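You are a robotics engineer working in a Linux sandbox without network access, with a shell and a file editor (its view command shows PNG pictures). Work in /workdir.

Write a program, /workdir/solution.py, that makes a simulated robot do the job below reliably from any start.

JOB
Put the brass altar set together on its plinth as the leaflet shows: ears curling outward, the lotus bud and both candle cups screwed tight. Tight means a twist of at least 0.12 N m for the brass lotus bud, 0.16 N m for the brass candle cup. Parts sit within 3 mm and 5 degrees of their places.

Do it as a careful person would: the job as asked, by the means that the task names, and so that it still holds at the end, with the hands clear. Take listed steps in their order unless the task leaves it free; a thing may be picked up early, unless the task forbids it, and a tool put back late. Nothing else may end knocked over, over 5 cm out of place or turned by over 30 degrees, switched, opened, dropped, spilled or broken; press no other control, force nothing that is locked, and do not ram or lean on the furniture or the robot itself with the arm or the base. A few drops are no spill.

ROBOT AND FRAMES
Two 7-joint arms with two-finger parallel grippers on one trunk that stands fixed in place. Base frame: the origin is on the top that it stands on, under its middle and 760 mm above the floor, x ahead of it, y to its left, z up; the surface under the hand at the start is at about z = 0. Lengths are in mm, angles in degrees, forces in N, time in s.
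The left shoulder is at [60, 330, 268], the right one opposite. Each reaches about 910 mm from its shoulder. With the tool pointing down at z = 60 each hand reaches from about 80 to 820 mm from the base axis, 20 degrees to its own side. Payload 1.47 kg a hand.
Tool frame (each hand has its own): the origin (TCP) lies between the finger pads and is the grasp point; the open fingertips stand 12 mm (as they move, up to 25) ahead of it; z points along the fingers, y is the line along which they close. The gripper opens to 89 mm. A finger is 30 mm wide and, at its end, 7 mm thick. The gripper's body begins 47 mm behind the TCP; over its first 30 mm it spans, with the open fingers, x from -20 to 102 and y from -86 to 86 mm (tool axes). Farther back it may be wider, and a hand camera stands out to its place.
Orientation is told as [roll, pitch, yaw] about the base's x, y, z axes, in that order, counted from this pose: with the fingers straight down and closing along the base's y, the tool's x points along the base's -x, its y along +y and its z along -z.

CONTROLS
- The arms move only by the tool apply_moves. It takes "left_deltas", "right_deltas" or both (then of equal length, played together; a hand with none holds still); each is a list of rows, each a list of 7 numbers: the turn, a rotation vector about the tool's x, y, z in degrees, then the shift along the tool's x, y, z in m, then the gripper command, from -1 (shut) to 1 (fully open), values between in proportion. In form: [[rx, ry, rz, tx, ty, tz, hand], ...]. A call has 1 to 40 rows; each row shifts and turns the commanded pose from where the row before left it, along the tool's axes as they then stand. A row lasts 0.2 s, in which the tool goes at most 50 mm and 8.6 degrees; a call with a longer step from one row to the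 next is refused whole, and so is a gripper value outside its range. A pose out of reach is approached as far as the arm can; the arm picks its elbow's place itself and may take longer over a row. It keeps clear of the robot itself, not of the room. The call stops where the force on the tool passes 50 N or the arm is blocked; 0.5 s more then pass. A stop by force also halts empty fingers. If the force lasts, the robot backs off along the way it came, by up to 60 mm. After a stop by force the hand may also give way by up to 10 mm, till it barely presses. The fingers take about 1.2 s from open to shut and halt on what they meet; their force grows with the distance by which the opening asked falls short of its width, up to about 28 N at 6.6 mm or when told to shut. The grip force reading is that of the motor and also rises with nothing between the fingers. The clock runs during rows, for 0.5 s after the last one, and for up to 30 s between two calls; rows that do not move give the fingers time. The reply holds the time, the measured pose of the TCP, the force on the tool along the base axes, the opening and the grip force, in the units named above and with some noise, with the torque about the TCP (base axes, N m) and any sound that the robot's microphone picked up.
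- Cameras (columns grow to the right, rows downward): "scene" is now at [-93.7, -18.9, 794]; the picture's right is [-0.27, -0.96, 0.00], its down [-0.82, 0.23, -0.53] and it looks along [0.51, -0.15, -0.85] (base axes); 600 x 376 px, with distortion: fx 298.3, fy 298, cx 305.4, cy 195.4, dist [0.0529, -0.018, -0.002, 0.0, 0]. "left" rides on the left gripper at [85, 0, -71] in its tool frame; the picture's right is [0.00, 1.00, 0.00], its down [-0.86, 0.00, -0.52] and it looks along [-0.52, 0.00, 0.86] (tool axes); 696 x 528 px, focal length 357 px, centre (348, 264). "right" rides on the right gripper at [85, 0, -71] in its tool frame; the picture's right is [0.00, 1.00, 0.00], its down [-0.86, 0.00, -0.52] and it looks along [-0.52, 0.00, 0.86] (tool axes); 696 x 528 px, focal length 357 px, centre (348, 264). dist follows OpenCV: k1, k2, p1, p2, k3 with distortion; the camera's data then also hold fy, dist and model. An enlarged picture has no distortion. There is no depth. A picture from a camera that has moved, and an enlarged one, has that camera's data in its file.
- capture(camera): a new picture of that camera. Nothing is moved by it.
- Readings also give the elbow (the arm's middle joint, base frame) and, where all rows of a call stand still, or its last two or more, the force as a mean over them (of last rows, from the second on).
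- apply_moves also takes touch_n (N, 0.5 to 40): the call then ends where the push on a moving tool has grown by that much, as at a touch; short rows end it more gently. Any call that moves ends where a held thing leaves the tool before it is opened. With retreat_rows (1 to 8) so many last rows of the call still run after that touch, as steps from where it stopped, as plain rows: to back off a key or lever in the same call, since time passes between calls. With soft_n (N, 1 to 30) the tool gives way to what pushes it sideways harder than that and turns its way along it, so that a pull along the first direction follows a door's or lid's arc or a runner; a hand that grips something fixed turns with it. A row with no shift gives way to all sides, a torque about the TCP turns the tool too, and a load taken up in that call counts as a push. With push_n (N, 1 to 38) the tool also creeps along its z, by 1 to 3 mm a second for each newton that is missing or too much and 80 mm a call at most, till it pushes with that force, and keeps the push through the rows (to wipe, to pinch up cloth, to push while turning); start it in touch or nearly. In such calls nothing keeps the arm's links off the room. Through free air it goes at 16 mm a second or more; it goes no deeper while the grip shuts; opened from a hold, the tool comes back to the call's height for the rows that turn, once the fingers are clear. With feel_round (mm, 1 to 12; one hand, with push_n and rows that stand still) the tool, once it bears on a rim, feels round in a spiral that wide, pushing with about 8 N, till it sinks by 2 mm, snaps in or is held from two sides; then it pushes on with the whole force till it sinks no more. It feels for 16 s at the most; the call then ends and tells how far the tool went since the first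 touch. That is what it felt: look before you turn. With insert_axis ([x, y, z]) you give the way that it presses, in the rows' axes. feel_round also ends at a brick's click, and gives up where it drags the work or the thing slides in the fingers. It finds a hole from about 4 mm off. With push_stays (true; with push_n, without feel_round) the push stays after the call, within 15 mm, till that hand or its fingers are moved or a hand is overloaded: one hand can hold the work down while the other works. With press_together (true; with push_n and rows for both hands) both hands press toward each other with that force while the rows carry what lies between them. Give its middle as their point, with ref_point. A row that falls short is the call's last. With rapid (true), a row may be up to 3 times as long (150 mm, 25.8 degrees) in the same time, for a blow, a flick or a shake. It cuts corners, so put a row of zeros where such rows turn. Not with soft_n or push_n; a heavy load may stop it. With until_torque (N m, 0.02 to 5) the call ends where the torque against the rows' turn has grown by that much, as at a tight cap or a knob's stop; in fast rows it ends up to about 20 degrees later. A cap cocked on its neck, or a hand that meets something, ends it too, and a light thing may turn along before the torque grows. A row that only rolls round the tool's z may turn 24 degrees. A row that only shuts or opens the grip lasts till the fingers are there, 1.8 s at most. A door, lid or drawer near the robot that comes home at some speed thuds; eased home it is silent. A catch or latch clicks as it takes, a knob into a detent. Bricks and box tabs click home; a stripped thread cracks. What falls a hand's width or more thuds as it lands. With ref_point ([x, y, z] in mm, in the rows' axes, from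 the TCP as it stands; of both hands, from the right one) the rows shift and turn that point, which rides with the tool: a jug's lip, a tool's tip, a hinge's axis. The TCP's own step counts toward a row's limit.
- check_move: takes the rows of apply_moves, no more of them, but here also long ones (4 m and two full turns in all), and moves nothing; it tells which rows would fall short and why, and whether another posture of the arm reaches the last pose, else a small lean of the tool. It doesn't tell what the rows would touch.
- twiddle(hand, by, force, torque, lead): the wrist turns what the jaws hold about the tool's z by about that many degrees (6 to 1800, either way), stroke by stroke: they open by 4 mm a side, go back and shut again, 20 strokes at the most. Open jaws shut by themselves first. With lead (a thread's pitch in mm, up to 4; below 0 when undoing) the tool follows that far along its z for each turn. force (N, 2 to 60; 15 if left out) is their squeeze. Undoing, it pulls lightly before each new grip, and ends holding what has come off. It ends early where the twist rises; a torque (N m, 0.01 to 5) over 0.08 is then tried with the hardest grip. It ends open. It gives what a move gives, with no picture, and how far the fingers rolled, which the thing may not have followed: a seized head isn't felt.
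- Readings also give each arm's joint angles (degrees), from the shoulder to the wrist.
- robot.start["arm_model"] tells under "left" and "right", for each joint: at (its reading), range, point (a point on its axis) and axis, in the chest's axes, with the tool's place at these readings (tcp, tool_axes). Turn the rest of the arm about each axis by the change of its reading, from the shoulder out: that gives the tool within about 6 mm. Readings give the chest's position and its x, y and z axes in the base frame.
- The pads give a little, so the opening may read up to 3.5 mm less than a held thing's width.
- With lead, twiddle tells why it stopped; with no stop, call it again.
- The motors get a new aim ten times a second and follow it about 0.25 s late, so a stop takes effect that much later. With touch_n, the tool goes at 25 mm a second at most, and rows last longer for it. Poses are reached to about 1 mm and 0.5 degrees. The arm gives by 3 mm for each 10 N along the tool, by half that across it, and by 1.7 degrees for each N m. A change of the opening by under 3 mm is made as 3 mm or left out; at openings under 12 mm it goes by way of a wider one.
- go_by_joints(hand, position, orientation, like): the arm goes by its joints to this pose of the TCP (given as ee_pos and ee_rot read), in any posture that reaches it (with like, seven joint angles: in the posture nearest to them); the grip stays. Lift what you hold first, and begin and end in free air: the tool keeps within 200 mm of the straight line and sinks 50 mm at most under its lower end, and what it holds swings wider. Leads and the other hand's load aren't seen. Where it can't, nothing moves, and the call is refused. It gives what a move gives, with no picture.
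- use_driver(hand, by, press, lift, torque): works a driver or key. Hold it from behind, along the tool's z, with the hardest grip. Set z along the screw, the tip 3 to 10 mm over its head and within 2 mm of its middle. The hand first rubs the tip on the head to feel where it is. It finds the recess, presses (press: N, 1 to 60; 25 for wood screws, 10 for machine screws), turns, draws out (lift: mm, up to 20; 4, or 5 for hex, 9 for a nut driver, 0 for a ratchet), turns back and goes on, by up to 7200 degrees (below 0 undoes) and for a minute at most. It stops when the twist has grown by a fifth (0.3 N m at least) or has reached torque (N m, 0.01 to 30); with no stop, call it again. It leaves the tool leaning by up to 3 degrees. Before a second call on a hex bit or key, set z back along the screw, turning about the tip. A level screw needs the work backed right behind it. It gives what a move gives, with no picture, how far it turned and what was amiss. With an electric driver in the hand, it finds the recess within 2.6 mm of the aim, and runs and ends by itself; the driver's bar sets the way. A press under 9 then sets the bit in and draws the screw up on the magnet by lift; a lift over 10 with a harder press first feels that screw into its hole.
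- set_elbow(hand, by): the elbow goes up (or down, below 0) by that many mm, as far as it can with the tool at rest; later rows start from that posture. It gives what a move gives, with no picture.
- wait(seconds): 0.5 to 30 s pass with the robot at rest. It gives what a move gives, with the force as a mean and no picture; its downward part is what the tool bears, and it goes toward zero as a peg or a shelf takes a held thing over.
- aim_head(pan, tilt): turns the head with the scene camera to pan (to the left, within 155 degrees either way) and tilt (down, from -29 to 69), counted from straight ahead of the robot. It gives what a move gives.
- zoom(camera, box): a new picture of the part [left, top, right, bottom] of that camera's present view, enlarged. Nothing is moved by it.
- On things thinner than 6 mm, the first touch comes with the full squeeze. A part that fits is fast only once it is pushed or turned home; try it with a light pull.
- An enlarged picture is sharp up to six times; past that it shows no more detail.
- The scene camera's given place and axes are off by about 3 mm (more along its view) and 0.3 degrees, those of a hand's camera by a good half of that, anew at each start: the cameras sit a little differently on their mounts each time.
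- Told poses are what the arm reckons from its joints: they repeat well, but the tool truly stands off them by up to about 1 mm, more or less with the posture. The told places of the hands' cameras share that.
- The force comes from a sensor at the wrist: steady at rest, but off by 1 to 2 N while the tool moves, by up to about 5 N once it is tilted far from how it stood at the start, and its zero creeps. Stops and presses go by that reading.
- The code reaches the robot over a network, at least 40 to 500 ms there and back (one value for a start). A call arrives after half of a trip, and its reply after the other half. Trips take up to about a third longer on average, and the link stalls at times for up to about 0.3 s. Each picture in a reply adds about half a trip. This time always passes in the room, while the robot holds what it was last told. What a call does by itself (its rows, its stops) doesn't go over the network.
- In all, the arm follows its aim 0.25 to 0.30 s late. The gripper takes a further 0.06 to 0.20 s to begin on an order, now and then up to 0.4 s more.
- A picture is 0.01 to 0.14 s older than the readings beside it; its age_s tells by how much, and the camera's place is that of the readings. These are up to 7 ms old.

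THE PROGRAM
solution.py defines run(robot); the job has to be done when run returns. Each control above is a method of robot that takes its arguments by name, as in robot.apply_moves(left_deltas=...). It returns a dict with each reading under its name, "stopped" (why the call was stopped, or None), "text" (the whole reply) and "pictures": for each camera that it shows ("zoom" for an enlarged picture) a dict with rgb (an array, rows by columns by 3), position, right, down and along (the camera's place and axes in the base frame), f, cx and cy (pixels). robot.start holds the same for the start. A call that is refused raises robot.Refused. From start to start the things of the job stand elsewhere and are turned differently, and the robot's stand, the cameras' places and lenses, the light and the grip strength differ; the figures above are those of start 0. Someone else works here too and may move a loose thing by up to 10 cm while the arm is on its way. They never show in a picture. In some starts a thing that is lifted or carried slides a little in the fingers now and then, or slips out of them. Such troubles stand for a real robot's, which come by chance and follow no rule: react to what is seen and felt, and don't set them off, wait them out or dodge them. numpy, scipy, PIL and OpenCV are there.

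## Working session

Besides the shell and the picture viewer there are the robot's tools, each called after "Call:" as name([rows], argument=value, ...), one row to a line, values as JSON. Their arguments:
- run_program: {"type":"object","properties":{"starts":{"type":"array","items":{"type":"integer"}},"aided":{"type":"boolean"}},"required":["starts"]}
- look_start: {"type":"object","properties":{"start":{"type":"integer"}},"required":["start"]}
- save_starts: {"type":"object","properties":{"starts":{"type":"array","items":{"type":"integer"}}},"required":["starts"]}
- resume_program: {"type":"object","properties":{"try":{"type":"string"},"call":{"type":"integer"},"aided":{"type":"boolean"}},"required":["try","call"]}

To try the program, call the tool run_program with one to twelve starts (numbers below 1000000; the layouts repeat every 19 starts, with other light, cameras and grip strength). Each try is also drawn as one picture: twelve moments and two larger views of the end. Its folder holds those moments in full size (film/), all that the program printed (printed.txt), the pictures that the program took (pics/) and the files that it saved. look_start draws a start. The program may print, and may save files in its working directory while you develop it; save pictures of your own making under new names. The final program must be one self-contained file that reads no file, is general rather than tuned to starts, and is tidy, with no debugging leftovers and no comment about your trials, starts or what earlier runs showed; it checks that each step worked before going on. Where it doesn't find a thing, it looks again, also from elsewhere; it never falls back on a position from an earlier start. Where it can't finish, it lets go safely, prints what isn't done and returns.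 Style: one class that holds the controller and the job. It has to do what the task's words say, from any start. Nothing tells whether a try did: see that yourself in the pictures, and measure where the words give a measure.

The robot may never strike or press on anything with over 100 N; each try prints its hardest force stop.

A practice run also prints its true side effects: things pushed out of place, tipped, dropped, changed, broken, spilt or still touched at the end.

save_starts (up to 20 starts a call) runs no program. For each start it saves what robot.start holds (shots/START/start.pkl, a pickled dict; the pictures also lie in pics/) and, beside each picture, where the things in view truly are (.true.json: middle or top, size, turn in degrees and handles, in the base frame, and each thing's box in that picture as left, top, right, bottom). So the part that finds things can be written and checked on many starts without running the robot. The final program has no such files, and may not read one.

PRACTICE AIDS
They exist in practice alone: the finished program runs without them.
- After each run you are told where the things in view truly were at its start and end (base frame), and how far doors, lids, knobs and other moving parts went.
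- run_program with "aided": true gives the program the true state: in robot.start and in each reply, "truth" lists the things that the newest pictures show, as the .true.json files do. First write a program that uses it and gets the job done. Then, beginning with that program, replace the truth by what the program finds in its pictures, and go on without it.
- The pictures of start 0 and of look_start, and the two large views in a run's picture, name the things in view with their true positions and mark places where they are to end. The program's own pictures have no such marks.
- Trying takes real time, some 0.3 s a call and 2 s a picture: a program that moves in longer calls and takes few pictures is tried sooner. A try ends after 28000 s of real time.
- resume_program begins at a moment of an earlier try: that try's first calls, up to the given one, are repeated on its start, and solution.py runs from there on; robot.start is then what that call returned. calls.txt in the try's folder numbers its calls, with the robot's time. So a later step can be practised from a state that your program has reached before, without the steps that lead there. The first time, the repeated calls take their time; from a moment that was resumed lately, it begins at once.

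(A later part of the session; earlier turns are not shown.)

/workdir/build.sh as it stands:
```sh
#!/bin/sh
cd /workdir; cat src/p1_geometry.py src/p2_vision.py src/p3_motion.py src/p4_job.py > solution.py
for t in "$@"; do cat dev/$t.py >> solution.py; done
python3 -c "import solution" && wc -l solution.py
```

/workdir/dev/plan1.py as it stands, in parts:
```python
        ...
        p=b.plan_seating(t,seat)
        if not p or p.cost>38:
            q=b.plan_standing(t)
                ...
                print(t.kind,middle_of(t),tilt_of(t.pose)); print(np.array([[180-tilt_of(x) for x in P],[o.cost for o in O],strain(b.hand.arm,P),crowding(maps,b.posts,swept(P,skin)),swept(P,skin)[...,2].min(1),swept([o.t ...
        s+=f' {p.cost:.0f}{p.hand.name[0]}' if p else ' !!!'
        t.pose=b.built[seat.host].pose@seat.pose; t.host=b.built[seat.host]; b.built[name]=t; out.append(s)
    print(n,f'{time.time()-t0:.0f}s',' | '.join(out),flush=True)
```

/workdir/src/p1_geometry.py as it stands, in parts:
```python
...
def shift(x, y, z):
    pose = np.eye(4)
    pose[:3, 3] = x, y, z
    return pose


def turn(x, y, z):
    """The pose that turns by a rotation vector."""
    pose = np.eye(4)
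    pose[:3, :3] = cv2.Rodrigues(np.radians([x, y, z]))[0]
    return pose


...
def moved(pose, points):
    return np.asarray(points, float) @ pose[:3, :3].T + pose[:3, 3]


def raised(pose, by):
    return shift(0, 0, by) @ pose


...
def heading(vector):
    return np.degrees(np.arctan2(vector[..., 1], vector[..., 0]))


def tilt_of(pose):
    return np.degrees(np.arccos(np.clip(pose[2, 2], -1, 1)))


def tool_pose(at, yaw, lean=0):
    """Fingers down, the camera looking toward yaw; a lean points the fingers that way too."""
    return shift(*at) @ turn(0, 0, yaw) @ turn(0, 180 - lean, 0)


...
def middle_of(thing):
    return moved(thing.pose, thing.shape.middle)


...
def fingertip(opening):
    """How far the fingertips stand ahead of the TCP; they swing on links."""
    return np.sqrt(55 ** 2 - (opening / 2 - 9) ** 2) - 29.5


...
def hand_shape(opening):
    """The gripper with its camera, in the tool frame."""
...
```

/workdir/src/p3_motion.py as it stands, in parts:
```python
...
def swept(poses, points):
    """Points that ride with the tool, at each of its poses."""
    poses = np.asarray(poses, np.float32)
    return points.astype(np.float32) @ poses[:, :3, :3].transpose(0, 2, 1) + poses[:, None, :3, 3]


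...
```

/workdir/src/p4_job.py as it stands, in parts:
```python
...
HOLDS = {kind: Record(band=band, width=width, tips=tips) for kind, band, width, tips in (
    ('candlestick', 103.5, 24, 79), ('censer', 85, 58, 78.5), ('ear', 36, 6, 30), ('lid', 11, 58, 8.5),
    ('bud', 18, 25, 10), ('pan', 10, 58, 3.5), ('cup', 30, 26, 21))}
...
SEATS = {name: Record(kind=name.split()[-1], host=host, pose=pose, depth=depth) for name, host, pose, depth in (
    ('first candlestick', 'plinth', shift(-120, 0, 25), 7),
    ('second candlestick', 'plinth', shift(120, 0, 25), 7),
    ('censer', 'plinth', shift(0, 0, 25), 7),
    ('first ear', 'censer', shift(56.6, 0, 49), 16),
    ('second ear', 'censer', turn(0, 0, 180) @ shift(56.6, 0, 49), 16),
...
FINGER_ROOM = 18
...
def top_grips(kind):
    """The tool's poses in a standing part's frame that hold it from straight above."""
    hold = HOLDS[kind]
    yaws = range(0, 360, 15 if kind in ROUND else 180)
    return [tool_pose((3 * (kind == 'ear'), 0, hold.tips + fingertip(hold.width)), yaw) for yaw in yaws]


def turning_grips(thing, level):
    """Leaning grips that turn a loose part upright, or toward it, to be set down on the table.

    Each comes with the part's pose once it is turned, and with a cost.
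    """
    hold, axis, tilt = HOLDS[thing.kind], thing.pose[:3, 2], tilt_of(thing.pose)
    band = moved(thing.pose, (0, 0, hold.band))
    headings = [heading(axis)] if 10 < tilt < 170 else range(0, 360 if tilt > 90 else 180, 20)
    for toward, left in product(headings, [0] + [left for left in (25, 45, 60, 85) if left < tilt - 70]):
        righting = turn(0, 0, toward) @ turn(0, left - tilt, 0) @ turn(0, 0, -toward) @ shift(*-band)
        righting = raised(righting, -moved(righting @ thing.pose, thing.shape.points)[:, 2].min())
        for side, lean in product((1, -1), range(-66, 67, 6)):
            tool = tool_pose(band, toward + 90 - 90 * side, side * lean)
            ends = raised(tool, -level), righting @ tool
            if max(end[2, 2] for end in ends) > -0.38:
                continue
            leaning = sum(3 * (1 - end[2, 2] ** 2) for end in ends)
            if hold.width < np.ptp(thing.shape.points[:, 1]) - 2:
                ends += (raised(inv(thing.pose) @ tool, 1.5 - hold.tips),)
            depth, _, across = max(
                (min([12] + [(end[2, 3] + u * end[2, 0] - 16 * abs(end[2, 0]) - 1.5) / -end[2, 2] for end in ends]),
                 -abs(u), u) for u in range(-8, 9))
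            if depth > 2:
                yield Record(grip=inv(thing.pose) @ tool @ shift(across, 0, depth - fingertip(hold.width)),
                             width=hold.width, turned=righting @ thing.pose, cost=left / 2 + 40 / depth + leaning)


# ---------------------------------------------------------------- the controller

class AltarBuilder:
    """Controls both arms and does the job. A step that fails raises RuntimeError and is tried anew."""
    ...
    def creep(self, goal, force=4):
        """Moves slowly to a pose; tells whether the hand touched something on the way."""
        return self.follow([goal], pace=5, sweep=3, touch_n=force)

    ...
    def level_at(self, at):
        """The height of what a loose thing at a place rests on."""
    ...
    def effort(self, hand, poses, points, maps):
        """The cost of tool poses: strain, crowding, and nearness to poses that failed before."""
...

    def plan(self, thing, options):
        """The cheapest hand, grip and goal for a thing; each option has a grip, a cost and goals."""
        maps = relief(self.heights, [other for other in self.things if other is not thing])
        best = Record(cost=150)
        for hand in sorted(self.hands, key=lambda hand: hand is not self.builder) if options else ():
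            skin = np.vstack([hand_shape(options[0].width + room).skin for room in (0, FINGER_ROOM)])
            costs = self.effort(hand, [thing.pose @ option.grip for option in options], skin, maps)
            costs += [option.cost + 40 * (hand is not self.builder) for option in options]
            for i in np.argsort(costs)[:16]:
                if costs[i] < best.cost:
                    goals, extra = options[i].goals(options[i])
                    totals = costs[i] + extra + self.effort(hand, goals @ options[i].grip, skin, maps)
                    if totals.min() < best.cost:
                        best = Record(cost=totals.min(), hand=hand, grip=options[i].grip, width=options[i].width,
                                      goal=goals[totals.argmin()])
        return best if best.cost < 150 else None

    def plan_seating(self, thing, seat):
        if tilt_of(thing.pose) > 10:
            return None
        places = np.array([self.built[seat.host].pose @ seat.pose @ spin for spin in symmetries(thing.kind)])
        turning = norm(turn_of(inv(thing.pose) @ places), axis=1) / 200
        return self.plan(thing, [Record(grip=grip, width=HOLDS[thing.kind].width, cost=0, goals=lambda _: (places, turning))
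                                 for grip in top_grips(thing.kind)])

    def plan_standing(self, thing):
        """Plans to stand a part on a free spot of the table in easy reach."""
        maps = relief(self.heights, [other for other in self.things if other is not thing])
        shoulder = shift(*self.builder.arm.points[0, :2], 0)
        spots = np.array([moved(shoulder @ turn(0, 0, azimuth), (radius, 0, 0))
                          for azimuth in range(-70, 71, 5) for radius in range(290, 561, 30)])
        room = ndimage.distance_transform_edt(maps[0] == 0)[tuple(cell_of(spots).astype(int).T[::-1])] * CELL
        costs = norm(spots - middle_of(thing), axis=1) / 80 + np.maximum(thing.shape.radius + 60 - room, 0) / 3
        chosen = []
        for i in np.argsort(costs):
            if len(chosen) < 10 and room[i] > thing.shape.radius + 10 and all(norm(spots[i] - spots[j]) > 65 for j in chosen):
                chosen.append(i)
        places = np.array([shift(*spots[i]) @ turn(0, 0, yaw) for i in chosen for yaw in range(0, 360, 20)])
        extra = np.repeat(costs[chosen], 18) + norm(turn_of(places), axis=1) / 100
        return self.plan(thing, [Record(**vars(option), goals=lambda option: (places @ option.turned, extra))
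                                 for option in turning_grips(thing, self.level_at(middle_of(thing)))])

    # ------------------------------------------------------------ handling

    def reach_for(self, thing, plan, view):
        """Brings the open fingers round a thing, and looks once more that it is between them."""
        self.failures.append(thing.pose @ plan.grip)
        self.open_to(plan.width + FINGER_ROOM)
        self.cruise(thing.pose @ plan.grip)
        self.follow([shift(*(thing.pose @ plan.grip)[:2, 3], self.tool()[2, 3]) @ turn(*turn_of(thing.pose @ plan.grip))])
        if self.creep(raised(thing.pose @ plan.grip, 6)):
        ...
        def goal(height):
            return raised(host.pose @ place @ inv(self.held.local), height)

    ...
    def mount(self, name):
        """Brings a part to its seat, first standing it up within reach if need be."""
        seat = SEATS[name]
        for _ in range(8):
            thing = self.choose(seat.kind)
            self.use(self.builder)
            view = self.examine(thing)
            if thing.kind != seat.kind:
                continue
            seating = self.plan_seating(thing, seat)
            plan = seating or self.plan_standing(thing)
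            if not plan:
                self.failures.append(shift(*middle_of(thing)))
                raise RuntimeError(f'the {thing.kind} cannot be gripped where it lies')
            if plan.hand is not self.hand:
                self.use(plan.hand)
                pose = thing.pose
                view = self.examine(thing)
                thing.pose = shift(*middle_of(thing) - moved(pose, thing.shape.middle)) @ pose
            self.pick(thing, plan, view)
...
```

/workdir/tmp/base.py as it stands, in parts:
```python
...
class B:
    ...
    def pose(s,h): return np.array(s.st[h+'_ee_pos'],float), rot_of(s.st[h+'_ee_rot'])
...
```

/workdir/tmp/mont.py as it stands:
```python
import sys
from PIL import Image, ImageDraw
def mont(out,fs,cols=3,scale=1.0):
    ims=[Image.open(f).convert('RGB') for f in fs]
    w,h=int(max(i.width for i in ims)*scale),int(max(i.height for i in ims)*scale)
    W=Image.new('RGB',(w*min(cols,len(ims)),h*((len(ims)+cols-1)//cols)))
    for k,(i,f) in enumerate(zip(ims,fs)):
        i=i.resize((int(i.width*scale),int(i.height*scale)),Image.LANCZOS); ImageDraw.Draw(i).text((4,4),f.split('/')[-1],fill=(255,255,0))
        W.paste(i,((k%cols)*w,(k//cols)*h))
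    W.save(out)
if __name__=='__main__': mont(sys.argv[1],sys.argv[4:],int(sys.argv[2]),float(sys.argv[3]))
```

View /workdir/tmp/a.png

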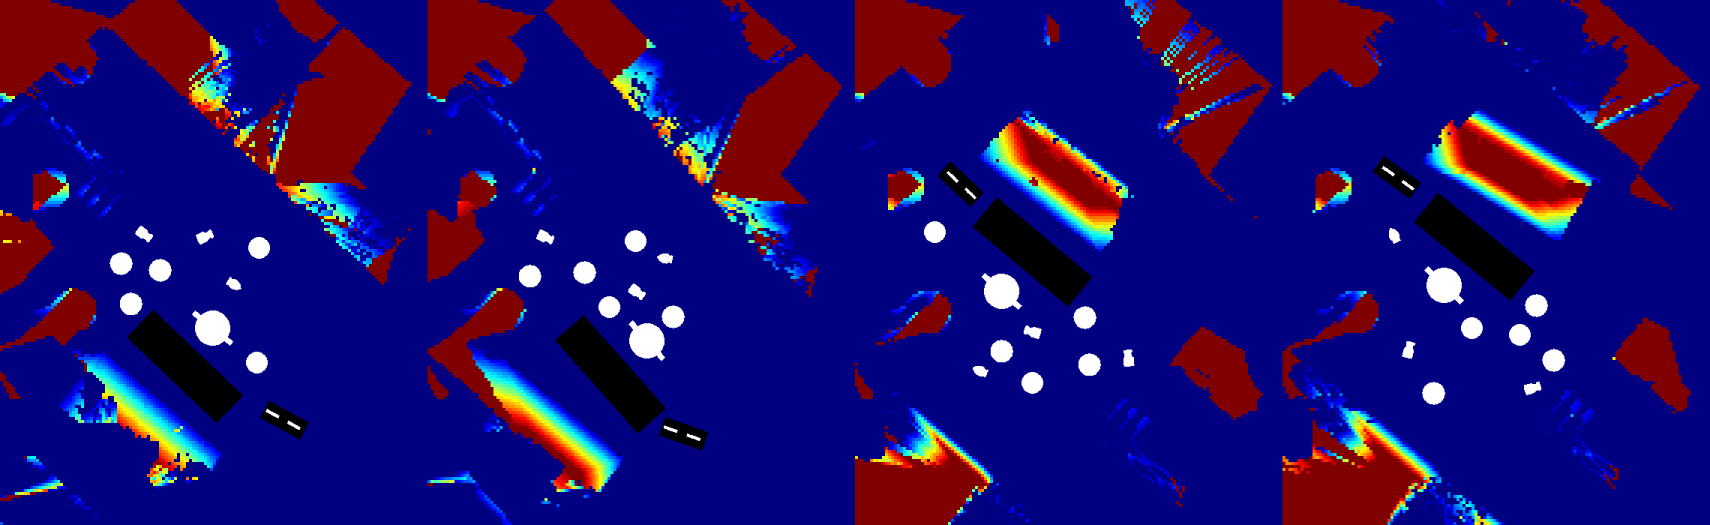

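View /workdir/tmp/b.png

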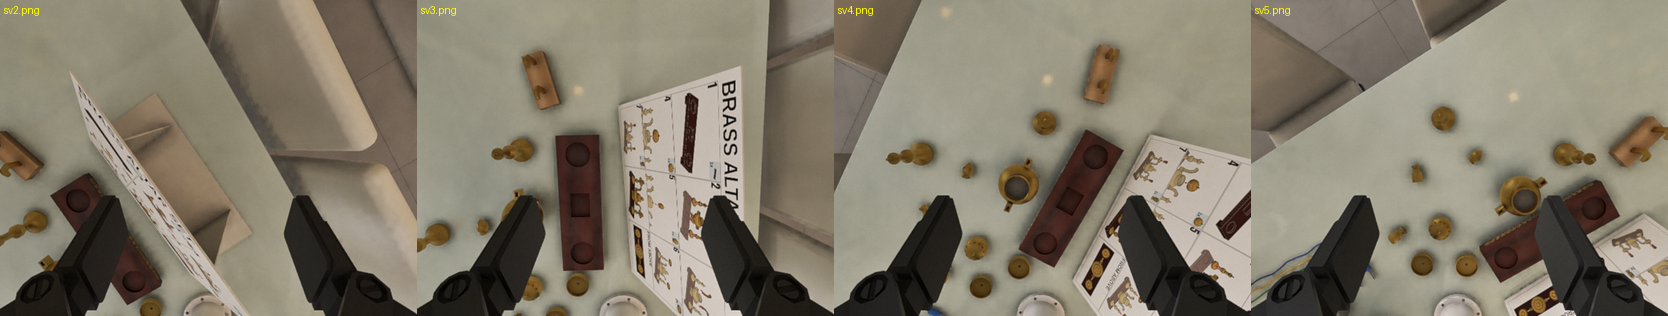

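```bash
cd /workdir; python3 - <<'E'
p='/workdir/src/p4_job.py'; s=open(p).read()
a=s.index("def turning_grips"); b=s.index("# ---------------------------------------------------------------- the controller")
s=s[:a]+'''def turning_grips(thing, level):
    """Leaning grips with which a loose part can be set down upright, nearer to upright, or as it lies.

    Each comes with the part's pose once it is turned, and with a cost.
    """
    hold, tilt = HOLDS[thing.kind], tilt_of(thing.pose)
    band, skin = moved(thing.pose, (0, 0, hold.band)), hand_shape(hold.width).skin
    headings = [heading(thing.pose[:3, 2])] if 10 < tilt < 170 else range(0, 360 if tilt > 90 else 180, 20)
    tilts = [0] + [left for left in (25, 45, 60, 85) if left < tilt - 70] + [tilt] if tilt > 10 else [tilt]
    for toward, left in product(headings, tilts):
        righting = turn(0, 0, toward) @ turn(0, left - tilt, 0) @ turn(0, 0, -toward) @ shift(*-band)
        righting = raised(righting, -moved(righting @ thing.pose, thing.shape.points)[:, 2].min())
        for yaw, lean in product((toward, toward + 180), range(-66, 67, 6)):
            tool = tool_pose(band, yaw, lean)
            ends = [raised(tool, -level), righting @ tool]
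            if ends[1][2, 2] > -0.38:
                continue
            cost = left / 2 + sum(3 * (1 - end[2, 2] ** 2) for end in ends)
            if hold.width < np.ptp(thing.shape.points[:, 1]) - 2:  # the tips must also clear a wider belly
                ends.append(raised(inv(thing.pose) @ tool, 1.5 - hold.tips))
            offsets = np.arange(-8, 9)
            depths = [(end[2, 3] + offsets * end[2, 0] - 16 * abs(end[2, 0]) - 1.5) / max(-end[2, 2], 0.1) for end in ends]
            depths = np.minimum(np.min(depths, 0), 14 - abs(offsets) / 10)
            grip = shift(offsets[depths.argmax()], 0, depths.max() - fingertip(hold.width))
            if depths.max() > 2 and swept([end @ grip for end in ends[:2]], skin)[..., 2].min() > 1:
                yield Record(grip=inv(thing.pose) @ tool @ grip, width=hold.width, turned=righting @ thing.pose,
                             cost=cost + 40 / depths.max(), shifts=left == tilt > 10)


'''+s[b:]
a=s.index("        return self.plan(thing, [Record(**vars(option), goals"); b=s.index("    # ------------------------------------------------------------ handling")
s=s[:a]+'''        options = sorted(turning_grips(thing, self.level_at(middle_of(thing))), key=lambda option: option.cost)

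        def goals(option):
            poses, skin = places @ option.turned, hand_shape(option.width + FINGER_ROOM).skin
            return poses, extra + (self.effort(self.builder, poses @ options[0].grip, skin, maps) if option.shifts else 0)

        return self.plan(thing, options, goals)

'''+s[b:]
s=s.replace('''    def plan(self, thing, options):
        """The cheapest hand, grip and goal for a thing; each option has a grip, a cost and goals."""''','''    def plan(self, thing, options, goals):
        """The cheapest hand, grip and goal for a thing; goals gives an option's poses for it and their costs."""''')
s=s.replace('''                    goals, extra = options[i].goals(options[i])
                    totals = costs[i] + extra + self.effort(hand, goals @ options[i].grip, skin, maps)''','''                    poses, extra = goals(options[i])
                    totals = costs[i] + extra + self.effort(hand, poses @ options[i].grip, skin, maps)''').replace("goal=goals[totals.argmin()])","goal=poses[totals.argmin()])")
s=s.replace('''        return self.plan(thing, [Record(grip=grip, width=HOLDS[thing.kind].width, cost=0, goals=lambda _: (places, turning))
                                 for grip in top_grips(thing.kind)])''','''        options = [Record(grip=grip, width=HOLDS[thing.kind].width, cost=0) for grip in top_grips(thing.kind)]
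        return self.plan(thing, options, lambda _: (places, turning))''')
s=s.replace('''            seating = self.plan_seating(thing, seat)
            plan = seating or self.plan_standing(thing)
''','''            plan = seating = self.plan_seating(thing, seat)
            if not seating or seating.cost > 38 and thing.kind != 'ear' and thing is not stood:
                plan, stood = self.plan_standing(thing) or seating, thing
''').replace('''        seat = SEATS[name]
        for _ in range(8):''','''        seat, stood = SEATS[name], None
        for _ in range(8):''')
open(p,'w').write(s)
p='/workdir/dev/plan1.py'; s=open(p).read()
a=s.index("        if not p or p.cost>38"); b=s.index("        s+=f' {p.cost:.0f}")
s=s[:a]+'''        for _ in range(2):
          if not p or p.cost>38 and t.kind!='ear':
            q=b.plan_standing(t)
            if q:
                s+=f' S{q.cost:.0f}{q.hand.name[0]}:{180-tilt_of(t.pose@q.grip):.0f}/{180-tilt_of(q.goal@q.grip):.0f}'; t.pose=q.goal; p=b.plan_seating(t,seat)
            else: s+=' S!!!'
'''+s[b:]
s=s.replace("out.append(s)","out.append(s) if s.count('S')>1 or '!' in s or p.cost>25 or 'l:' in s else 0")
open(p,'w').write(s)
E
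cd dev; (python3 plan1.py ../runs/012_* > /tmp/a.txt 2>&1 & python3 plan1.py ../runs/013_start{29,30,32,34,37,39} > /tmp/b.txt 2>&1; wait); cat /tmp/a.txt /tmp/b.txt; cd ..; ./build.sh tail
```

```text
0 9s 
2 8s 
3 13s lid(r238 L7) 28r | cup(r258 L6) S68r:30/30 S7r:36/47 2r
4 9s 
5 6s cup(r198 L10) S55r:36/36 S8r:42/41 2r
6 7s 
7 12s bud(r349 L2) S!!! S!!! !!! | cup(r364 L1) S48r:0/0 S8r:36/47 2r
8 8s bud(r182 L11) S66r:36/36 S13r:66/24 6r
9 9s cup(r272 L4) S53r:18/18 S8r:42/41 2r
10 6s 
11 8s 
13 10s bud(r209 L9) S58r:30/30 S10r:66/24 6r
15 9s 
18 9s ear(r658 L2) S!!! S!!! !!!
1 8s 
1419 solution.py
```

Call:
run_program(starts=[0], aided=true)

```text
start 0: the program ran to its end; ended at 322 s after 165 calls; force stops 0; side effects: none; picture: runs/015_start0/film.png
truly, at the start (base frame, mm): rosewood plinth middle [400.0, -109.0, 16.0], turned -43.0 degrees; brass censer middle [223.0, -115.0, 47.0], turned 137.0 degrees; brass ear middle [202.0, 104.0, 44.0], turned -60.0 degrees; brass ear middle [235.0, 48.0, 44.0], turned -60.0 degrees; censer lid middle [511.0, -354.0, 23.0], turned 173.0 degrees; brass drip pan middle [323.0, -274.0, 8.0], turned 128.0 degrees; brass candlestick middle [395.0, -435.0, 62.0], turned 143.0 degrees; brass drip pan middle [621.0, -409.0, 8.0], turned -21.0 degrees; brass lotus bud middle [411.0, -250.0, 13.0], turned 116.0 degrees; brass candle cup middle [302.0, -445.0, 13.0], turned -12.0 degrees; brass candle cup middle [535.0, -472.0, 13.0], turned 45.0 degrees; altar set leaflet middle [552.0, 87.0, 133.0], turned -42.0 degrees; blue plug middle [624.0, -513.0, 7.0], turned -43.0 degrees; slotted block middle [217.0, 79.0, 11.0], turned -60.0 degrees; yellow plug middle [653.0, -540.0, 7.0],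 turned -43.0 degrees
truly, at the end (base frame, mm): rosewood plinth middle [400.0, -109.0, 16.0], turned -43.0 degrees; brass censer middle [400.0, -108.0, 72.0], turned 137.0 degrees; brass ear middle [202.0, 104.0, 44.0], turned -60.0 degrees; brass ear middle [350.0, -62.0, 113.0], turned 138.0 degrees; censer lid middle [511.0, -354.0, 23.0], turned 173.0 degrees; brass candlestick middle [488.0, -191.0, 87.0], turned 117.0 degrees; brass drip pan middle [323.0, -274.0, 8.0], turned 128.0 degrees; brass candlestick middle [312.0, -27.0, 87.0], turned 115.0 degrees; brass drip pan middle [621.0, -409.0, 8.0], turned -21.0 degrees; brass lotus bud middle [411.0, -250.0, 13.0], turned 116.0 degrees; brass candle cup middle [299.0, -444.0, 13.0], turned -12.0 degrees; brass candle cup middle [535.0, -472.0, 13.0], turned 45.0 degrees; altar set leaflet middle [552.0, 87.0, 133.0], turned -42.0 degrees; slotted block middle [216.0, 79.0, 11.0], turned -60.0 degrees
Trouble: the plinth is not where it was
lf.examine(thing, facing=[heading(self.tool()[:3, 1]) - 90])
    ~~~~~~~~~~~~^^^^^^^^^^^^^^^^^^^^^^^^^^^^^^^^^^^^^^^^^^^^^^^^^^
  File "solution.py", line 1399, in f
    r = base(self, *a, **k)
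  File "solution.py", line 1110, in examine
    self.search(base)
    ~~~~~~~~~~~^^^^^^
  File "solution.py", line 1399, in f
    r = base(self, *a, **k)
  File "solution.py", line 1088, in search
    raise RuntimeError(f'the {thing.kind} is not where it was')
RuntimeError: the plinth is not where it was

real 364 sim 321.5 looks 41
```

```bash
cd /workdir; grep -v "^   #" runs/015_start0/log.txt | cut -c1-230 | head -150
```

```text
>survey 0 real=0
    look 1 #5
    look 2 #7
    look 3 #10
    look 4 #12
    look 5 #14
    look 6 #16
    look 7 #18
    look 8 #20
>calibrate real=45
    look 9 #23
    look 10 #25
    look 11 #27
    look 12 #29
    look 13 #31
    look 14 #33
      correction [ 0.42  1.82  0.56  0.09  0.04 -0.22]
      things [('plinth', [400.0, -110.0, 16.0], 0), ('block', [218.0, 78.0, 11.0], 0), ('ear', [237.0, 46.0, 44.0], 0), ('ear', [204.0, 102.0, 44.0], 0), ('censer', [224.0, -116.0, 46.0], 0), ('candlestick', [198.0, -426.0, 61.0],
>mount first candlestick real=81
>examine candlestick real=81
    look 15 #37
      identify candlestick -> candlestick [15] m=0.80 n=139 sw=0.01 tilt=0 mid [ 198.67 -425.     61.41] was [ 198.  -426.    61.4]
>plan candlestick real=89
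      plan None
>plan candlestick real=90
      plan (np.float64(8.3), 'right', 'lean', 36, 36, 'goal', array([ 373.96, -593.64,    0.06]), [[-36.0, -15.0, -1.0, 154.0, 2.0, 77.0, 2.0], [-40.0, 27.0, -0.0, 100.0, -0.0, 89.0, -0.0]])
>pick candlestick real=91
    look 16 #42
      fit reach_for candlestick [16] m=0.95 n=192 sw=0.08 d= [-0.7   0.37 -0.17] [0.09 0.07 0.  ] at [ 197.9  -424.51   -0.15]
      fit reach_for candlestick [15, 16] m=0.89 n=332 sw=0.02 d= [-0.14  0.04  0.08] [0.11 0.03 0.  ] at [ 198.46 -424.84    0.09]
>set_down real=105
>release real=118
>examine candlestick real=120
    look 17 #52 [candlestick [376.0, -594.0, 62.0] y145.0 t0] [plug [653.0, -540.0, 7.0] y-43.0 t90] [plug [683.0, -568.0, 7.0] y-43.0 t90]
      identify candlestick -> candlestick [17] m=0.76 n=156 sw=0.00 tilt=0 mid [ 375.08 -594.39   61.81] was [ 374.56 -593.72   61.79]
>plan candlestick real=124
      plan (np.float64(0.0), 'right', 'lean', 0, 0, 'goal', array([ 488.07, -191.03,   24.85]), [[-40.0, 0.0, -0.0, 139.0, 0.0, 41.0, 50.0], [18.0, 4.0, -0.0, 130.0, 0.0, 46.0, 106.0]])
>pick candlestick real=124
    look 18 #57
      fit reach_for candlestick [18] m=0.82 n=179 sw=0.00 d= [-0.16  0.06 -0.14] [ 0.07 -0.11 -0.  ] at [ 374.73 -594.15    0.27]
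      fit reach_for candlestick [17, 18] m=0.81 n=335 sw=0.02 d= [-0.17  0.2  -0.41] [ 0.   -0.07  0.  ] at [ 374.72 -594.      0.  ]
>insert first candlestick real=135
>examine plinth real=135
    look 19 #63 [candlestick [487.0, -129.0, 195.0] y146.0 t0]
      fit measure plinth [19] m=0.86 n=348 sw=-0.03 d= [-0.17 -0.8   0.4 ] [-0.02  0.   -0.07] at [ 399.75 -110.39    0.29]
    look 20 #64
      fit measure_held candlestick [20] m=0.74 n=152 sw=0.04 d= [-0.2  -0.03 -0.01] [ 0.06 -0.1  -0.01] at [ 487.19 -130.28  133.24]
      fit measure_held candlestick [20] m=0.74 n=152 sw=0.00 d= [-0.04 -0.05 -0.31] [ 0.09 -0.2   0.  ] at [ 487.22 -130.44  133.54]
    look 21 #67 [candlestick [488.0, -191.0, 106.0] y117.0 t0]
      fit measure plinth [19, 21] m=0.91 n=574 sw=-0.06 d= [0.05 0.05 0.38] [-0.01  0.01 -0.02] at [ 399.8  -110.35    0.67]
      fit measure_held candlestick [21] m=0.92 n=115 sw=0.08 d= [ 0.04 -0.02 -0.05] [ 0.01  0.08 -0.01] at [ 488.59 -192.26   44.65]
      fit measure_held candlestick [21] m=0.87 n=117 sw=-0.10 d= [ 0.63 -0.02 -1.28] [ 0.02 -0.33 -0.  ] at [ 488.31 -192.78   45.88]
>release real=167
>examine candlestick real=169
    look 22 #77 [candlestick [488.0, -191.0, 87.0] y117.0 t0] [speaker [835.0, -411.0, 87.0] y-43.0 t0]
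      fit measure candlestick [22] m=0.93 n=123 sw=0.11 d= [-0.83 -0.23  0.05] [ 0.27 -0.11  0.  ] at [ 487.55 -192.11   25.21]
>mount second candlestick real=173
>examine candlestick real=173
    look 23 #81
      identify candlestick -> candlestick [23] m=0.76 n=150 sw=0.01 tilt=0 mid [ 394.13 -435.43   61.39] was [ 394.  -438.    61.4]
>plan candlestick real=182
      plan (np.float64(0.0), 'right', 'lean', 0, 0, 'goal', array([311.8 , -28.78,  25.69]), [[-17.0, -11.0, -0.0, 151.0, -0.0, 40.0, -47.0], [50.0, -6.0, -0.0, 141.0, 0.0, 45.0, 18.0]])
>pick candlestick real=182
    look 24 #86
      fit reach_for candlestick [24] m=0.82 n=182 sw=0.05 d= [-0.2  -0.39 -0.07] [-0.1   0.02  0.  ] at [ 393.75 -435.77   -0.08]
      fit reach_for candlestick [23, 24] m=0.81 n=329 sw=-0.00 d= [ 0.15 -0.1   0.38] [-0.04  0.04  0.  ] at [ 394.09 -435.47    0.37]
>insert second candlestick real=196
>examine plinth real=196
    look 25 #92 [candlestick [259.0, -60.0, 175.0] y143.0 t0] [cup [299.0, -444.0, 13.0] y-12.0 t83]
      fit measure plinth [25] m=0.86 n=352 sw=-0.10 d= [0.82 1.12 0.13] [ 0.01 -0.01  0.09] at [ 400.63 -109.23    0.8 ]
    look 26 #93
      fit measure_held candlestick [26] m=0.85 n=102 sw=-0.09 d= [-0.41  0.13  0.05] [ 0.01 -0.27 -0.  ] at [258.81 -60.66 114.12]
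      fit measure_held candlestick [26] m=0.86 n=105 sw=0.01 d= [-0.75  0.07  0.91] [ 0.04  0.1  -0.01] at [258.48 -60.79 113.26]
    look 27 #96 [candlestick [312.0, -27.0, 106.0] y115.0 t1]
      fit measure plinth [25, 27] m=0.80 n=537 sw=-0.06 d= [-0.06 -0.16  0.18] [-0.03 -0.   -0.04] at [ 400.57 -109.39    0.98]
      fit measure_held candlestick [27] m=0.86 n=114 sw=0.01 d= [-0.01  0.15 -0.02] [-0.03  0.07  0.  ] at [312.66 -28.73  44.68]
      fit measure_held candlestick [27] m=0.85 n=115 sw=-0.06 d= [ 0.29  0.16 -0.58] [-0.06 -0.08  0.  ] at [312.96 -28.73  45.25]
>release real=232
>examine candlestick real=234
    look 28 #106 [candlestick [312.0, -27.0, 87.0] y115.0 t0]
      fit measure candlestick [28] m=0.94 n=121 sw=0.11 d= [-1.91 -0.32 -0.18] [-0.19  0.39  0.  ] at [312.1  -28.    25.15]
>mount censer real=238
>examine censer real=238
    look 29 #108
      identify censer -> censer [29] m=0.89 n=331 sw=0.00 tilt=0 mid [ 222.4  -116.1    46.47] was [ 224.   -116.     46.35]
>plan censer real=242
      plan (np.float64(4.0), 'right', 'lean', 0, 0, 'goal', array([ 400.57, -109.37,   25.98]), [[53.0, -28.0, -0.0, 167.0, -0.0, 42.0, -84.0], [33.0, -3.0, 0.0, 139.0, -0.0, 44.0, -104.0]])
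>pick censer real=242
    look 30 #113
      fit reach_for censer [30] m=0.95 n=274 sw=-0.01 d= [0.78 0.1  0.54] [-0.02  0.   -0.24] at [ 223.16 -116.01    0.66]
      fit reach_for censer [29, 30] m=0.80 n=602 sw=-0.20 d= [0.35 0.47 1.13] [ 0.01  0.03 -0.11] at [ 222.74 -115.64    1.25]
>insert censer real=259
>examine plinth real=259
    look 31 #122 [censer [443.0, -151.0, 176.0] y135.0 t1]
      fit measure plinth [31] m=0.82 n=294 sw=-0.09 d= [-0.91  0.22 -0.42] [ 0.03  0.03 -0.  ] at [ 399.66 -109.16    0.56]
    look 32 #123
      fit measure_held censer [32] m=0.88 n=191 sw=-0.15 d= [-0.24  0.16  0.13] [-0.    0.01  0.03] at [ 442.92 -151.33  131.13]
      fit measure_held censer [32] m=0.89 n=192 sw=0.07 d= [-0.74  0.17  0.81] [-0.01  0.    0.04] at [ 443.28 -151.68  130.46]
    look 33 #127 [censer [399.0, -109.0, 90.0] y138.0 t0]
      fit measure plinth [31, 33] m=0.85 n=389 sw=-0.11 d= [ 0.05 -0.01  0.08] [ 0.04  0.01 -0.04] at [ 399.72 -109.17    0.64]
      fit measure_held censer [33] m=0.92 n=195 sw=-0.03 d= [-0.21 -0.03  0.05] [-0.    0.03  0.07] at [ 399.69 -110.01   44.34]
      fit measure_held censer [33] m=0.92 n=194 sw=0.06 d= [-0.24  0.    0.53] [-0.02  0.21  0.03] at [ 399.74 -110.01   43.86]
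>release real=291
>examine censer real=293
    look 34 #135 [censer [400.0, -108.0, 72.0] y137.0 t0]
      fit measure censer [34] m=0.93 n=281 sw=-0.05 d= [-0.09  0.36 -0.2 ] [0.   0.02 0.1 ] at [ 400.16 -108.76   25.97]
>mount first ear real=297
>examine ear real=297
    look 35 #139
      fit measure ear [35] m=0.82 n=89 sw=-0.21 d= [-1.12  1.18 -0.19] [-0.08  0.02  0.23] at [229.78  56.95   5.81]
>plan ear real=307
      plan (np.float64(7.8), 'right', 'lean', 0, 0, 'goal', array([358.67, -70.36,  75.05]), [[66.0, 8.0, -0.0, 139.0, -0.0, 34.0, -54.0], [41.0, -6.0, -0.0, 141.0, 0.0, 45.0, 84.0]])
>pick ear real=307
    look 36 #144
      fit reach_for ear [36] m=0.81 n=84 sw=-0.22 d= [ 0.79 -1.21 -0.04] [ 0.01 -0.02 -0.45] at [230.58  55.74   5.78]
      fit reach_for ear [35, 36] m=0.85 n=175 sw=-0.22 d= [ 0.04  0.02 -0.07] [-0.04 -0.01 -0.32] at [229.82  56.96   5.74]
>insert first ear real=326
>examine censer real=326
    look 37 #151 [ear [352.0, -64.0, 184.0] y135.0 t0]
      fit measure censer [37] m=0.92 n=357 sw=-0.02 d= [-0.09 -0.43 -0.9 ] [0.   0.01 0.04] at [ 400.07 -109.19   25.07]
    look 38 #152
      fit measure_held ear [38] m=0.85 n=13 sw=-0.04 d= [-0.06  0.31  0.  ] [ 0.    0.   -0.01] at [359.76 -73.61 145.63]
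      fit measure_held ear [38] m=0.00 n=6 sw=0.00 d= [0. 0. 0.] [-0. -0. -0.] at [360.02 -73.43 145.63]
    look 39 #155 [ear [350.0, -62.0, 141.0] y138.0 t0]
      fit measure censer [37, 39] m=0.82 n=657 sw=0.02 d= [ 0.03 -0.08  0.1 ] [ 0.02  0.01 -0.02] at [ 400.1  -109.27   25.17]
      fit measure_held ear [39] m=0.00 n=0 sw=0.00 d= [0. 0. 0.] [-0. -0. -0.] at [358.34 -71.18 102.21]
      fit measure_held ear [39] m=0.00 n=0 sw=0.00 d= [0. 0. 0.] [-0. -0. -0.] at [358.34 -71.18 102.21]
>release real=357
>examine ear real=359
    look 40 #163 [ear [350.0, -62.0, 113.0] y138.0 t0]
      fit measure ear [40] m=0.00 n=4 sw=0.00 d= [0. 0. 0.] [ 0.  0. -0.] at [359.1  -70.67  74.55]
>search plinth real=362
    look 41 #165
Traceback (most recent call last):
  File "solution.py", line 1417, in run
    try: d.run()
         ~~~~~^^
  File "solution.py", line 1339, in run
    self.mount(name)
    ~~~~~~~~~~^^^^^^
  File "solution.py", line 1399, in f
    r = base(self, *a, **k)
  File "solution.py", line 1318, in mount
    self.examine(thing, facing=[heading(self.tool()[:3, 1]) - 90])
    ~~~~~~~~~~~~^^^^^^^^^^^^^^^^^^^^^^^^^^^^^^^^^^^^^^^^^^^^^^^^^^
  File "solution.py", line 1399, in f
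    r = base(self, *a, **k)
  File "solution.py", line 1110, in examine
    self.search(base)
    ~~~~~~~~~~~^^^^^^
```

```bash
cd /workdir; grep "^   #" runs/015_start0/log.txt | awk '{n=substr($1,2)+0} (n>=64&&n<=105)||(n>=149)' | sed -e 's/apply//; s/touch_n=/T/; s/stopped in row/STOP/; s/(right hand).*//' | cut -c4-150;  python3 tmp/mont.py tmp/b.png 4 0.6 runs/015_start0/v0{19,21,25,33,35,36,38,39}.png
```

```text
#65 t=147.8 6 r p 488.1 -192.0 237.7 r 0.0 0.4 61.9 F 0.2 0.2 -3.0 Tz 0.0 w 23.2 q -9 -4 26 120 2 64 134 right joints allow a turn about the tool's
#66 t=152.4 19 T6 r p 487.7 -192.4 149.6 r -0.3 -0.1 61.9 F 0.0 0.1 -2.9 Tz -0.01 w 23.2 q -8 2 26 129 -1 49 137 right joints allow a turn about th
#68 t=154.4 3 T4 r p 488.1 -191.4 140.3 r 0.2 -0.1 61.9 F 0.2 0.1 -2.8 Tz 0.0 w 23.2 q -8 3 26 129 -2 48 137 right joints allow a turn about the to
#69 t=155.6 2 T4 r p 487.7 -192.6 141.6 r 0.1 0.4 61.9 F 0.2 0.2 -2.8 Tz 0.0 w 23.2 q -8 3 26 129 -2 49 138 right joints allow a turn about the too
#70 t=156.9 2 T4 r p 488.0 -191.7 140.4 r -0.3 -0.2 61.4 F 0.0 0.0 -3.0 Tz 0.0 w 23.2 q -8 3 26 129 -2 48 138 right joints allow a turn about the t
#71 t=158.1 2 T4 r p 487.8 -192.7 140.9 r 0.1 0.4 61.9 F 0.1 -0.2 -3.0 Tz 0.0 w 23.2 q -8 3 26 129 -2 49 138 right joints allow a turn about the to
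#72 t=159.8 4 T3 r p 488.2 -191.8 130.4 r 0.1 0.4 61.9 F -0.1 0.0 -2.2 Tz 0.01 w 23.2 q -8 5 26 129 -3 47 138 right joints allow a turn about the t
#73 t=161.0 2 T6 r p 488.6 -191.8 130.3 r 0.0 0.3 61.9 F 0.0 -0.3 2.2 Tz -0.01 w 23.2 q -8 5 26 129 -3 47 138 right joints allow a turn about the t
#74 t=162.8 1 r p 488.2 -191.9 130.3 r 0.0 0.5 61.9 F -0.1 0.1 0.4 Tz 0.01 w 42.5 q -8 5 26 129 -3 47 138 right joints allow a turn about the tool'
#75 t=164.5 3 r p 488.8 -192.1 191.8 r 0.0 0.4 61.9 F 0.2 0.1 0.2 Tz 0.0 w 42.5 q -8 -1 26 124 0 57 136 right joints allow a turn about the tool's 
#76 t=166.5 6 r p 487.9 -191.3 226.5 r 0.2 -0.1 60.2 F 0.1 -0.1 0.5 Tz 0.0 w 42.5 q -8 -4 25 121 2 62 136 right joints allow a turn about the tool'
#78 t=169.5 7 r p 487.9 -191.1 329.4 r -0.1 0.3 60.2 F 0.0 0.0 0.6 Tz 0.0 w 42.5 q -8 -6 24 106 2 79 136 right joints allow a turn about the tool's
#79 t=173.2 go_by0 r p 393.7 -438.1 329.4 r 0.0 0.1 165.1 F 0.2 0.0 0.6 Tz 0.0 w 42.5 q -17 -25 -1 124 0 80 -3
#80 t=175.7 8 r p 393.4 -437.7 201.6 r 0.0 0.1 165.1 F -0.1 0.0 0.6 Tz -0.01 w 42.5 q -17 -22 -1 143 0 59 -3 right joints allow a turn about the to
#82 t=177.6 1 r p 393.4 -437.7 201.8 r 0.0 0.1 165.1 F -0.2 0.0 0.7 Tz 0.0 w 42.5 q -17 -22 -1 143 0 59 -3 right joints allow a turn about the tool
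#83 t=180.3 9 r p 394.1 -435.9 168.7 r -0.1 -0.4 -150.1 F 0.3 0.0 0.5 Tz 0.01 w 42.5 q -10 -19 -8 146 -3 53 -45 right joints allow a turn about the
#84 t=181.5 2 r p 394.5 -435.0 168.8 r -0.4 0.0 -150.1 F 0.2 -0.3 0.5 Tz 0.0 w 42.5 q -10 -19 -8 146 -3 53 -45 right joints allow a turn about the 
#85 t=185.0 13 T4 r p 394.3 -436.2 109.7 r -0.4 0.0 -150.1 F 0.2 -0.1 0.7 Tz 0.01 w 42.5 q -9 -12 -9 150 -2 41 -46 right joints allow a turn about 
#87 t=186.7 2 T4 r p 394.8 -435.1 104.7 r -0.1 -0.4 -150.1 F 0.1 -0.3 0.6 Tz 0.0 w 42.5 q -9 -11 -8 151 -3 40 -45 right joints allow a turn about t
#88 t=188.3 1 r p 394.8 -435.0 104.8 r 0.0 -0.4 -150.1 F -0.1 0.1 0.4 Tz -0.01 w 23.2 q -9 -11 -8 151 -3 40 -45 right joints allow a turn about the
#89 t=190.5 7 r p 394.9 -435.2 127.5 r 0.0 -0.3 -150.1 F 0.2 -0.3 -2.6 Tz 0.0 w 23.2 q -9 -14 -8 149 -3 45 -45 right joints allow a turn about the 
#90 t=192.6 5 r p 394.5 -434.0 220.0 r -0.1 -0.3 -150.1 F 0.0 -0.2 -2.9 Tz 0.0 w 23.2 q -9 -23 -7 140 -3 62 -44 right joints allow a turn about the
#91 t=198.7 26 r p 259.1 -59.8 218.6 r 0.2 -0.1 -150.1 F 0.0 -0.2 -2.8 Tz 0.0 w 23.2 q 16 -31 33 142 18 65 8 right joints allow a turn about the to
#94 t=201.8 6 r p 313.0 -26.8 206.7 r 0.3 0.1 -177.7 F 0.1 -0.3 -2.6 Tz 0.0 w 23.2 q 5 -17 42 134 13 60 37 right joints allow a turn about the tool
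#95 t=205.2 13 T6 r p 313.0 -28.0 149.2 r 0.3 0.1 -177.7 F 0.1 -0.2 -3.0 Tz 0.01 w 23.2 q 5 -11 45 140 10 49 40 right joints allow a turn about the
#97 t=207.1 3 T4 r p 313.4 -27.7 140.3 r -0.3 -0.2 -177.7 F 0.1 -0.1 -3.2 Tz 0.0 w 23.2 q 4 -10 45 140 10 47 40 right joints allow a turn about the
#98 t=208.4 2 T4 r p 313.4 -27.7 140.3 r 0.3 0.1 -178.2 F 0.2 -0.1 -3.0 Tz 0.0 w 23.2 q 4 -10 46 140 9 48 41 right joints allow a turn about the to
#99 t=209.6 2 T4 r p 312.1 -27.4 140.1 r 0.3 0.1 -177.7 F 0.0 0.0 -2.9 Tz 0.0 w 23.2 q 4 -10 45 140 9 48 41 right joints allow a turn about the too
#100 t=210.8 2 T4 r p 313.6 -26.7 141.1 r 0.1 -0.4 -178.2 F 0.2 -0.2 -3.1 Tz 0.0 w 23.2 q 4 -10 45 140 10 48 41 right joints allow a turn about the
#101 t=212.5 4 T3 r p 313.4 -28.2 129.9 r -0.1 0.2 -177.7 F 0.0 -0.4 -2.3 Tz 0.0 w 23.2 q 4 -9 46 141 9 45 41 right joints allow a turn about the t
#102 t=213.7 2 T6 r p 314.0 -27.8 129.8 r -0.1 0.3 -177.7 F 0.1 0.0 1.8 Tz 0.02 w 23.2 q 4 -8 46 141 8 45 41 right joints allow a turn about the to
#103 t=215.5 1 r p 313.6 -28.1 129.8 r -0.1 0.2 -177.6 F 0.1 -0.2 0.3 Tz 0.0 w 42.5 q 4 -9 46 141 9 45 41 right joints allow a turn about the tool'
#104 t=217.2 3 r p 312.8 -28.2 192.0 r -0.2 0.2 -177.6 F 0.3 -0.1 0.4 Tz 0.0 w 42.5 q 6 -17 42 136 13 57 37 right joints allow a turn about the too
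#105 t=219.2 6 r p 313.3 -28.0 226.7 r -0.2 0.2 180.0 F 0.3 -0.2 0.4 Tz 0.0 w 42.5 q 6 -19 40 132 14 63 39 right joints allow a turn about the tool
#149 t=296.8 9 r p 232.6 55.4 262.3 r -0.2 -0.1 -59.6 F 0.4 0.1 0.1 Tz 0.0 w 5.9 q 65 -10 1 122 0 68 -55 right joints allow a turn about the tool's
#150 t=302.7 25 r p 358.1 -71.1 201.7 r 0.0 -0.2 134.9 F 0.5 0.1 0.1 Tz 0.0 w 5.9 q 39 -13 2 135 1 58 86 right joints allow a turn about the tool's
#153 t=305.2 3 r p 357.0 -68.6 196.3 r -0.1 -0.2 137.5 F 0.4 0.2 0.0 Tz 0.0 w 5.9 q 39 -12 2 135 1 57 83 right joints allow a turn about the tool's
#154 t=307.8 9 T6 r p 356.8 -68.7 158.2 r -0.1 -0.1 137.5 F 0.3 -0.2 0.0 Tz 0.0 w 5.9 q 39 -9 3 139 1 50 83 right joints allow a turn about the too
#156 t=309.8 3 T4 r p 356.7 -69.0 148.8 r 0.0 -0.2 138.0 F 0.4 -0.2 0.0 Tz 0.0 w 5.9 q 39 -8 3 140 1 48 83 right joints allow a turn about the tool
#157 t=311.0 2 T4 r p 356.8 -68.9 148.8 r 0.0 -0.2 137.5 F 0.3 -0.1 0.1 Tz 0.0 w 5.9 q 39 -8 3 140 1 48 83 right joints allow a turn about the tool
#158 t=313.1 6 T3 r p 357.2 -68.5 130.3 r 0.0 -0.1 137.5 F 0.4 -0.2 1.3 Tz 0.0 w 5.9 q 38 -6 3 141 1 45 83 right joints allow a turn about the tool
#159 t=314.4 2 T6 r p 357.2 -68.4 130.3 r 0.0 -0.1 137.5 F 0.4 -0.5 1.1 Tz 0.0 w 5.9 q 38 -6 3 141 1 45 83 right joints allow a turn about the tool
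#160 t=315.9 1 r p 357.2 -68.4 130.2 r 0.0 -0.1 137.5 F 0.3 0.0 0.5 Tz 0.0 w 23.9 q 38 -6 3 141 1 45 83 right joints allow a turn about the tool's 
#161 t=317.6 3 r p 357.2 -68.0 198.2 r 0.0 -0.1 137.5 F 0.4 0.0 0.5 Tz -0.01 w 23.9 q 38 -12 3 135 1 57 83 right joints allow a turn about the tool
#162 t=319.7 6 r p 351.0 -62.8 230.0 r 0.0 -0.2 135.0 F 0.3 0.2 0.5 Tz 0.0 w 23.9 q 38 -14 4 131 1 63 86 right joints allow a turn about the tool's
#164 t=321.5 3 r p 350.7 -62.8 260.3 r 0.0 -0.2 135.0 F 0.2 0.1 0.3 Tz -0.01 w 23.9 q 38 -16 4 128 1 68 86 right joints allow a turn about the tool
```

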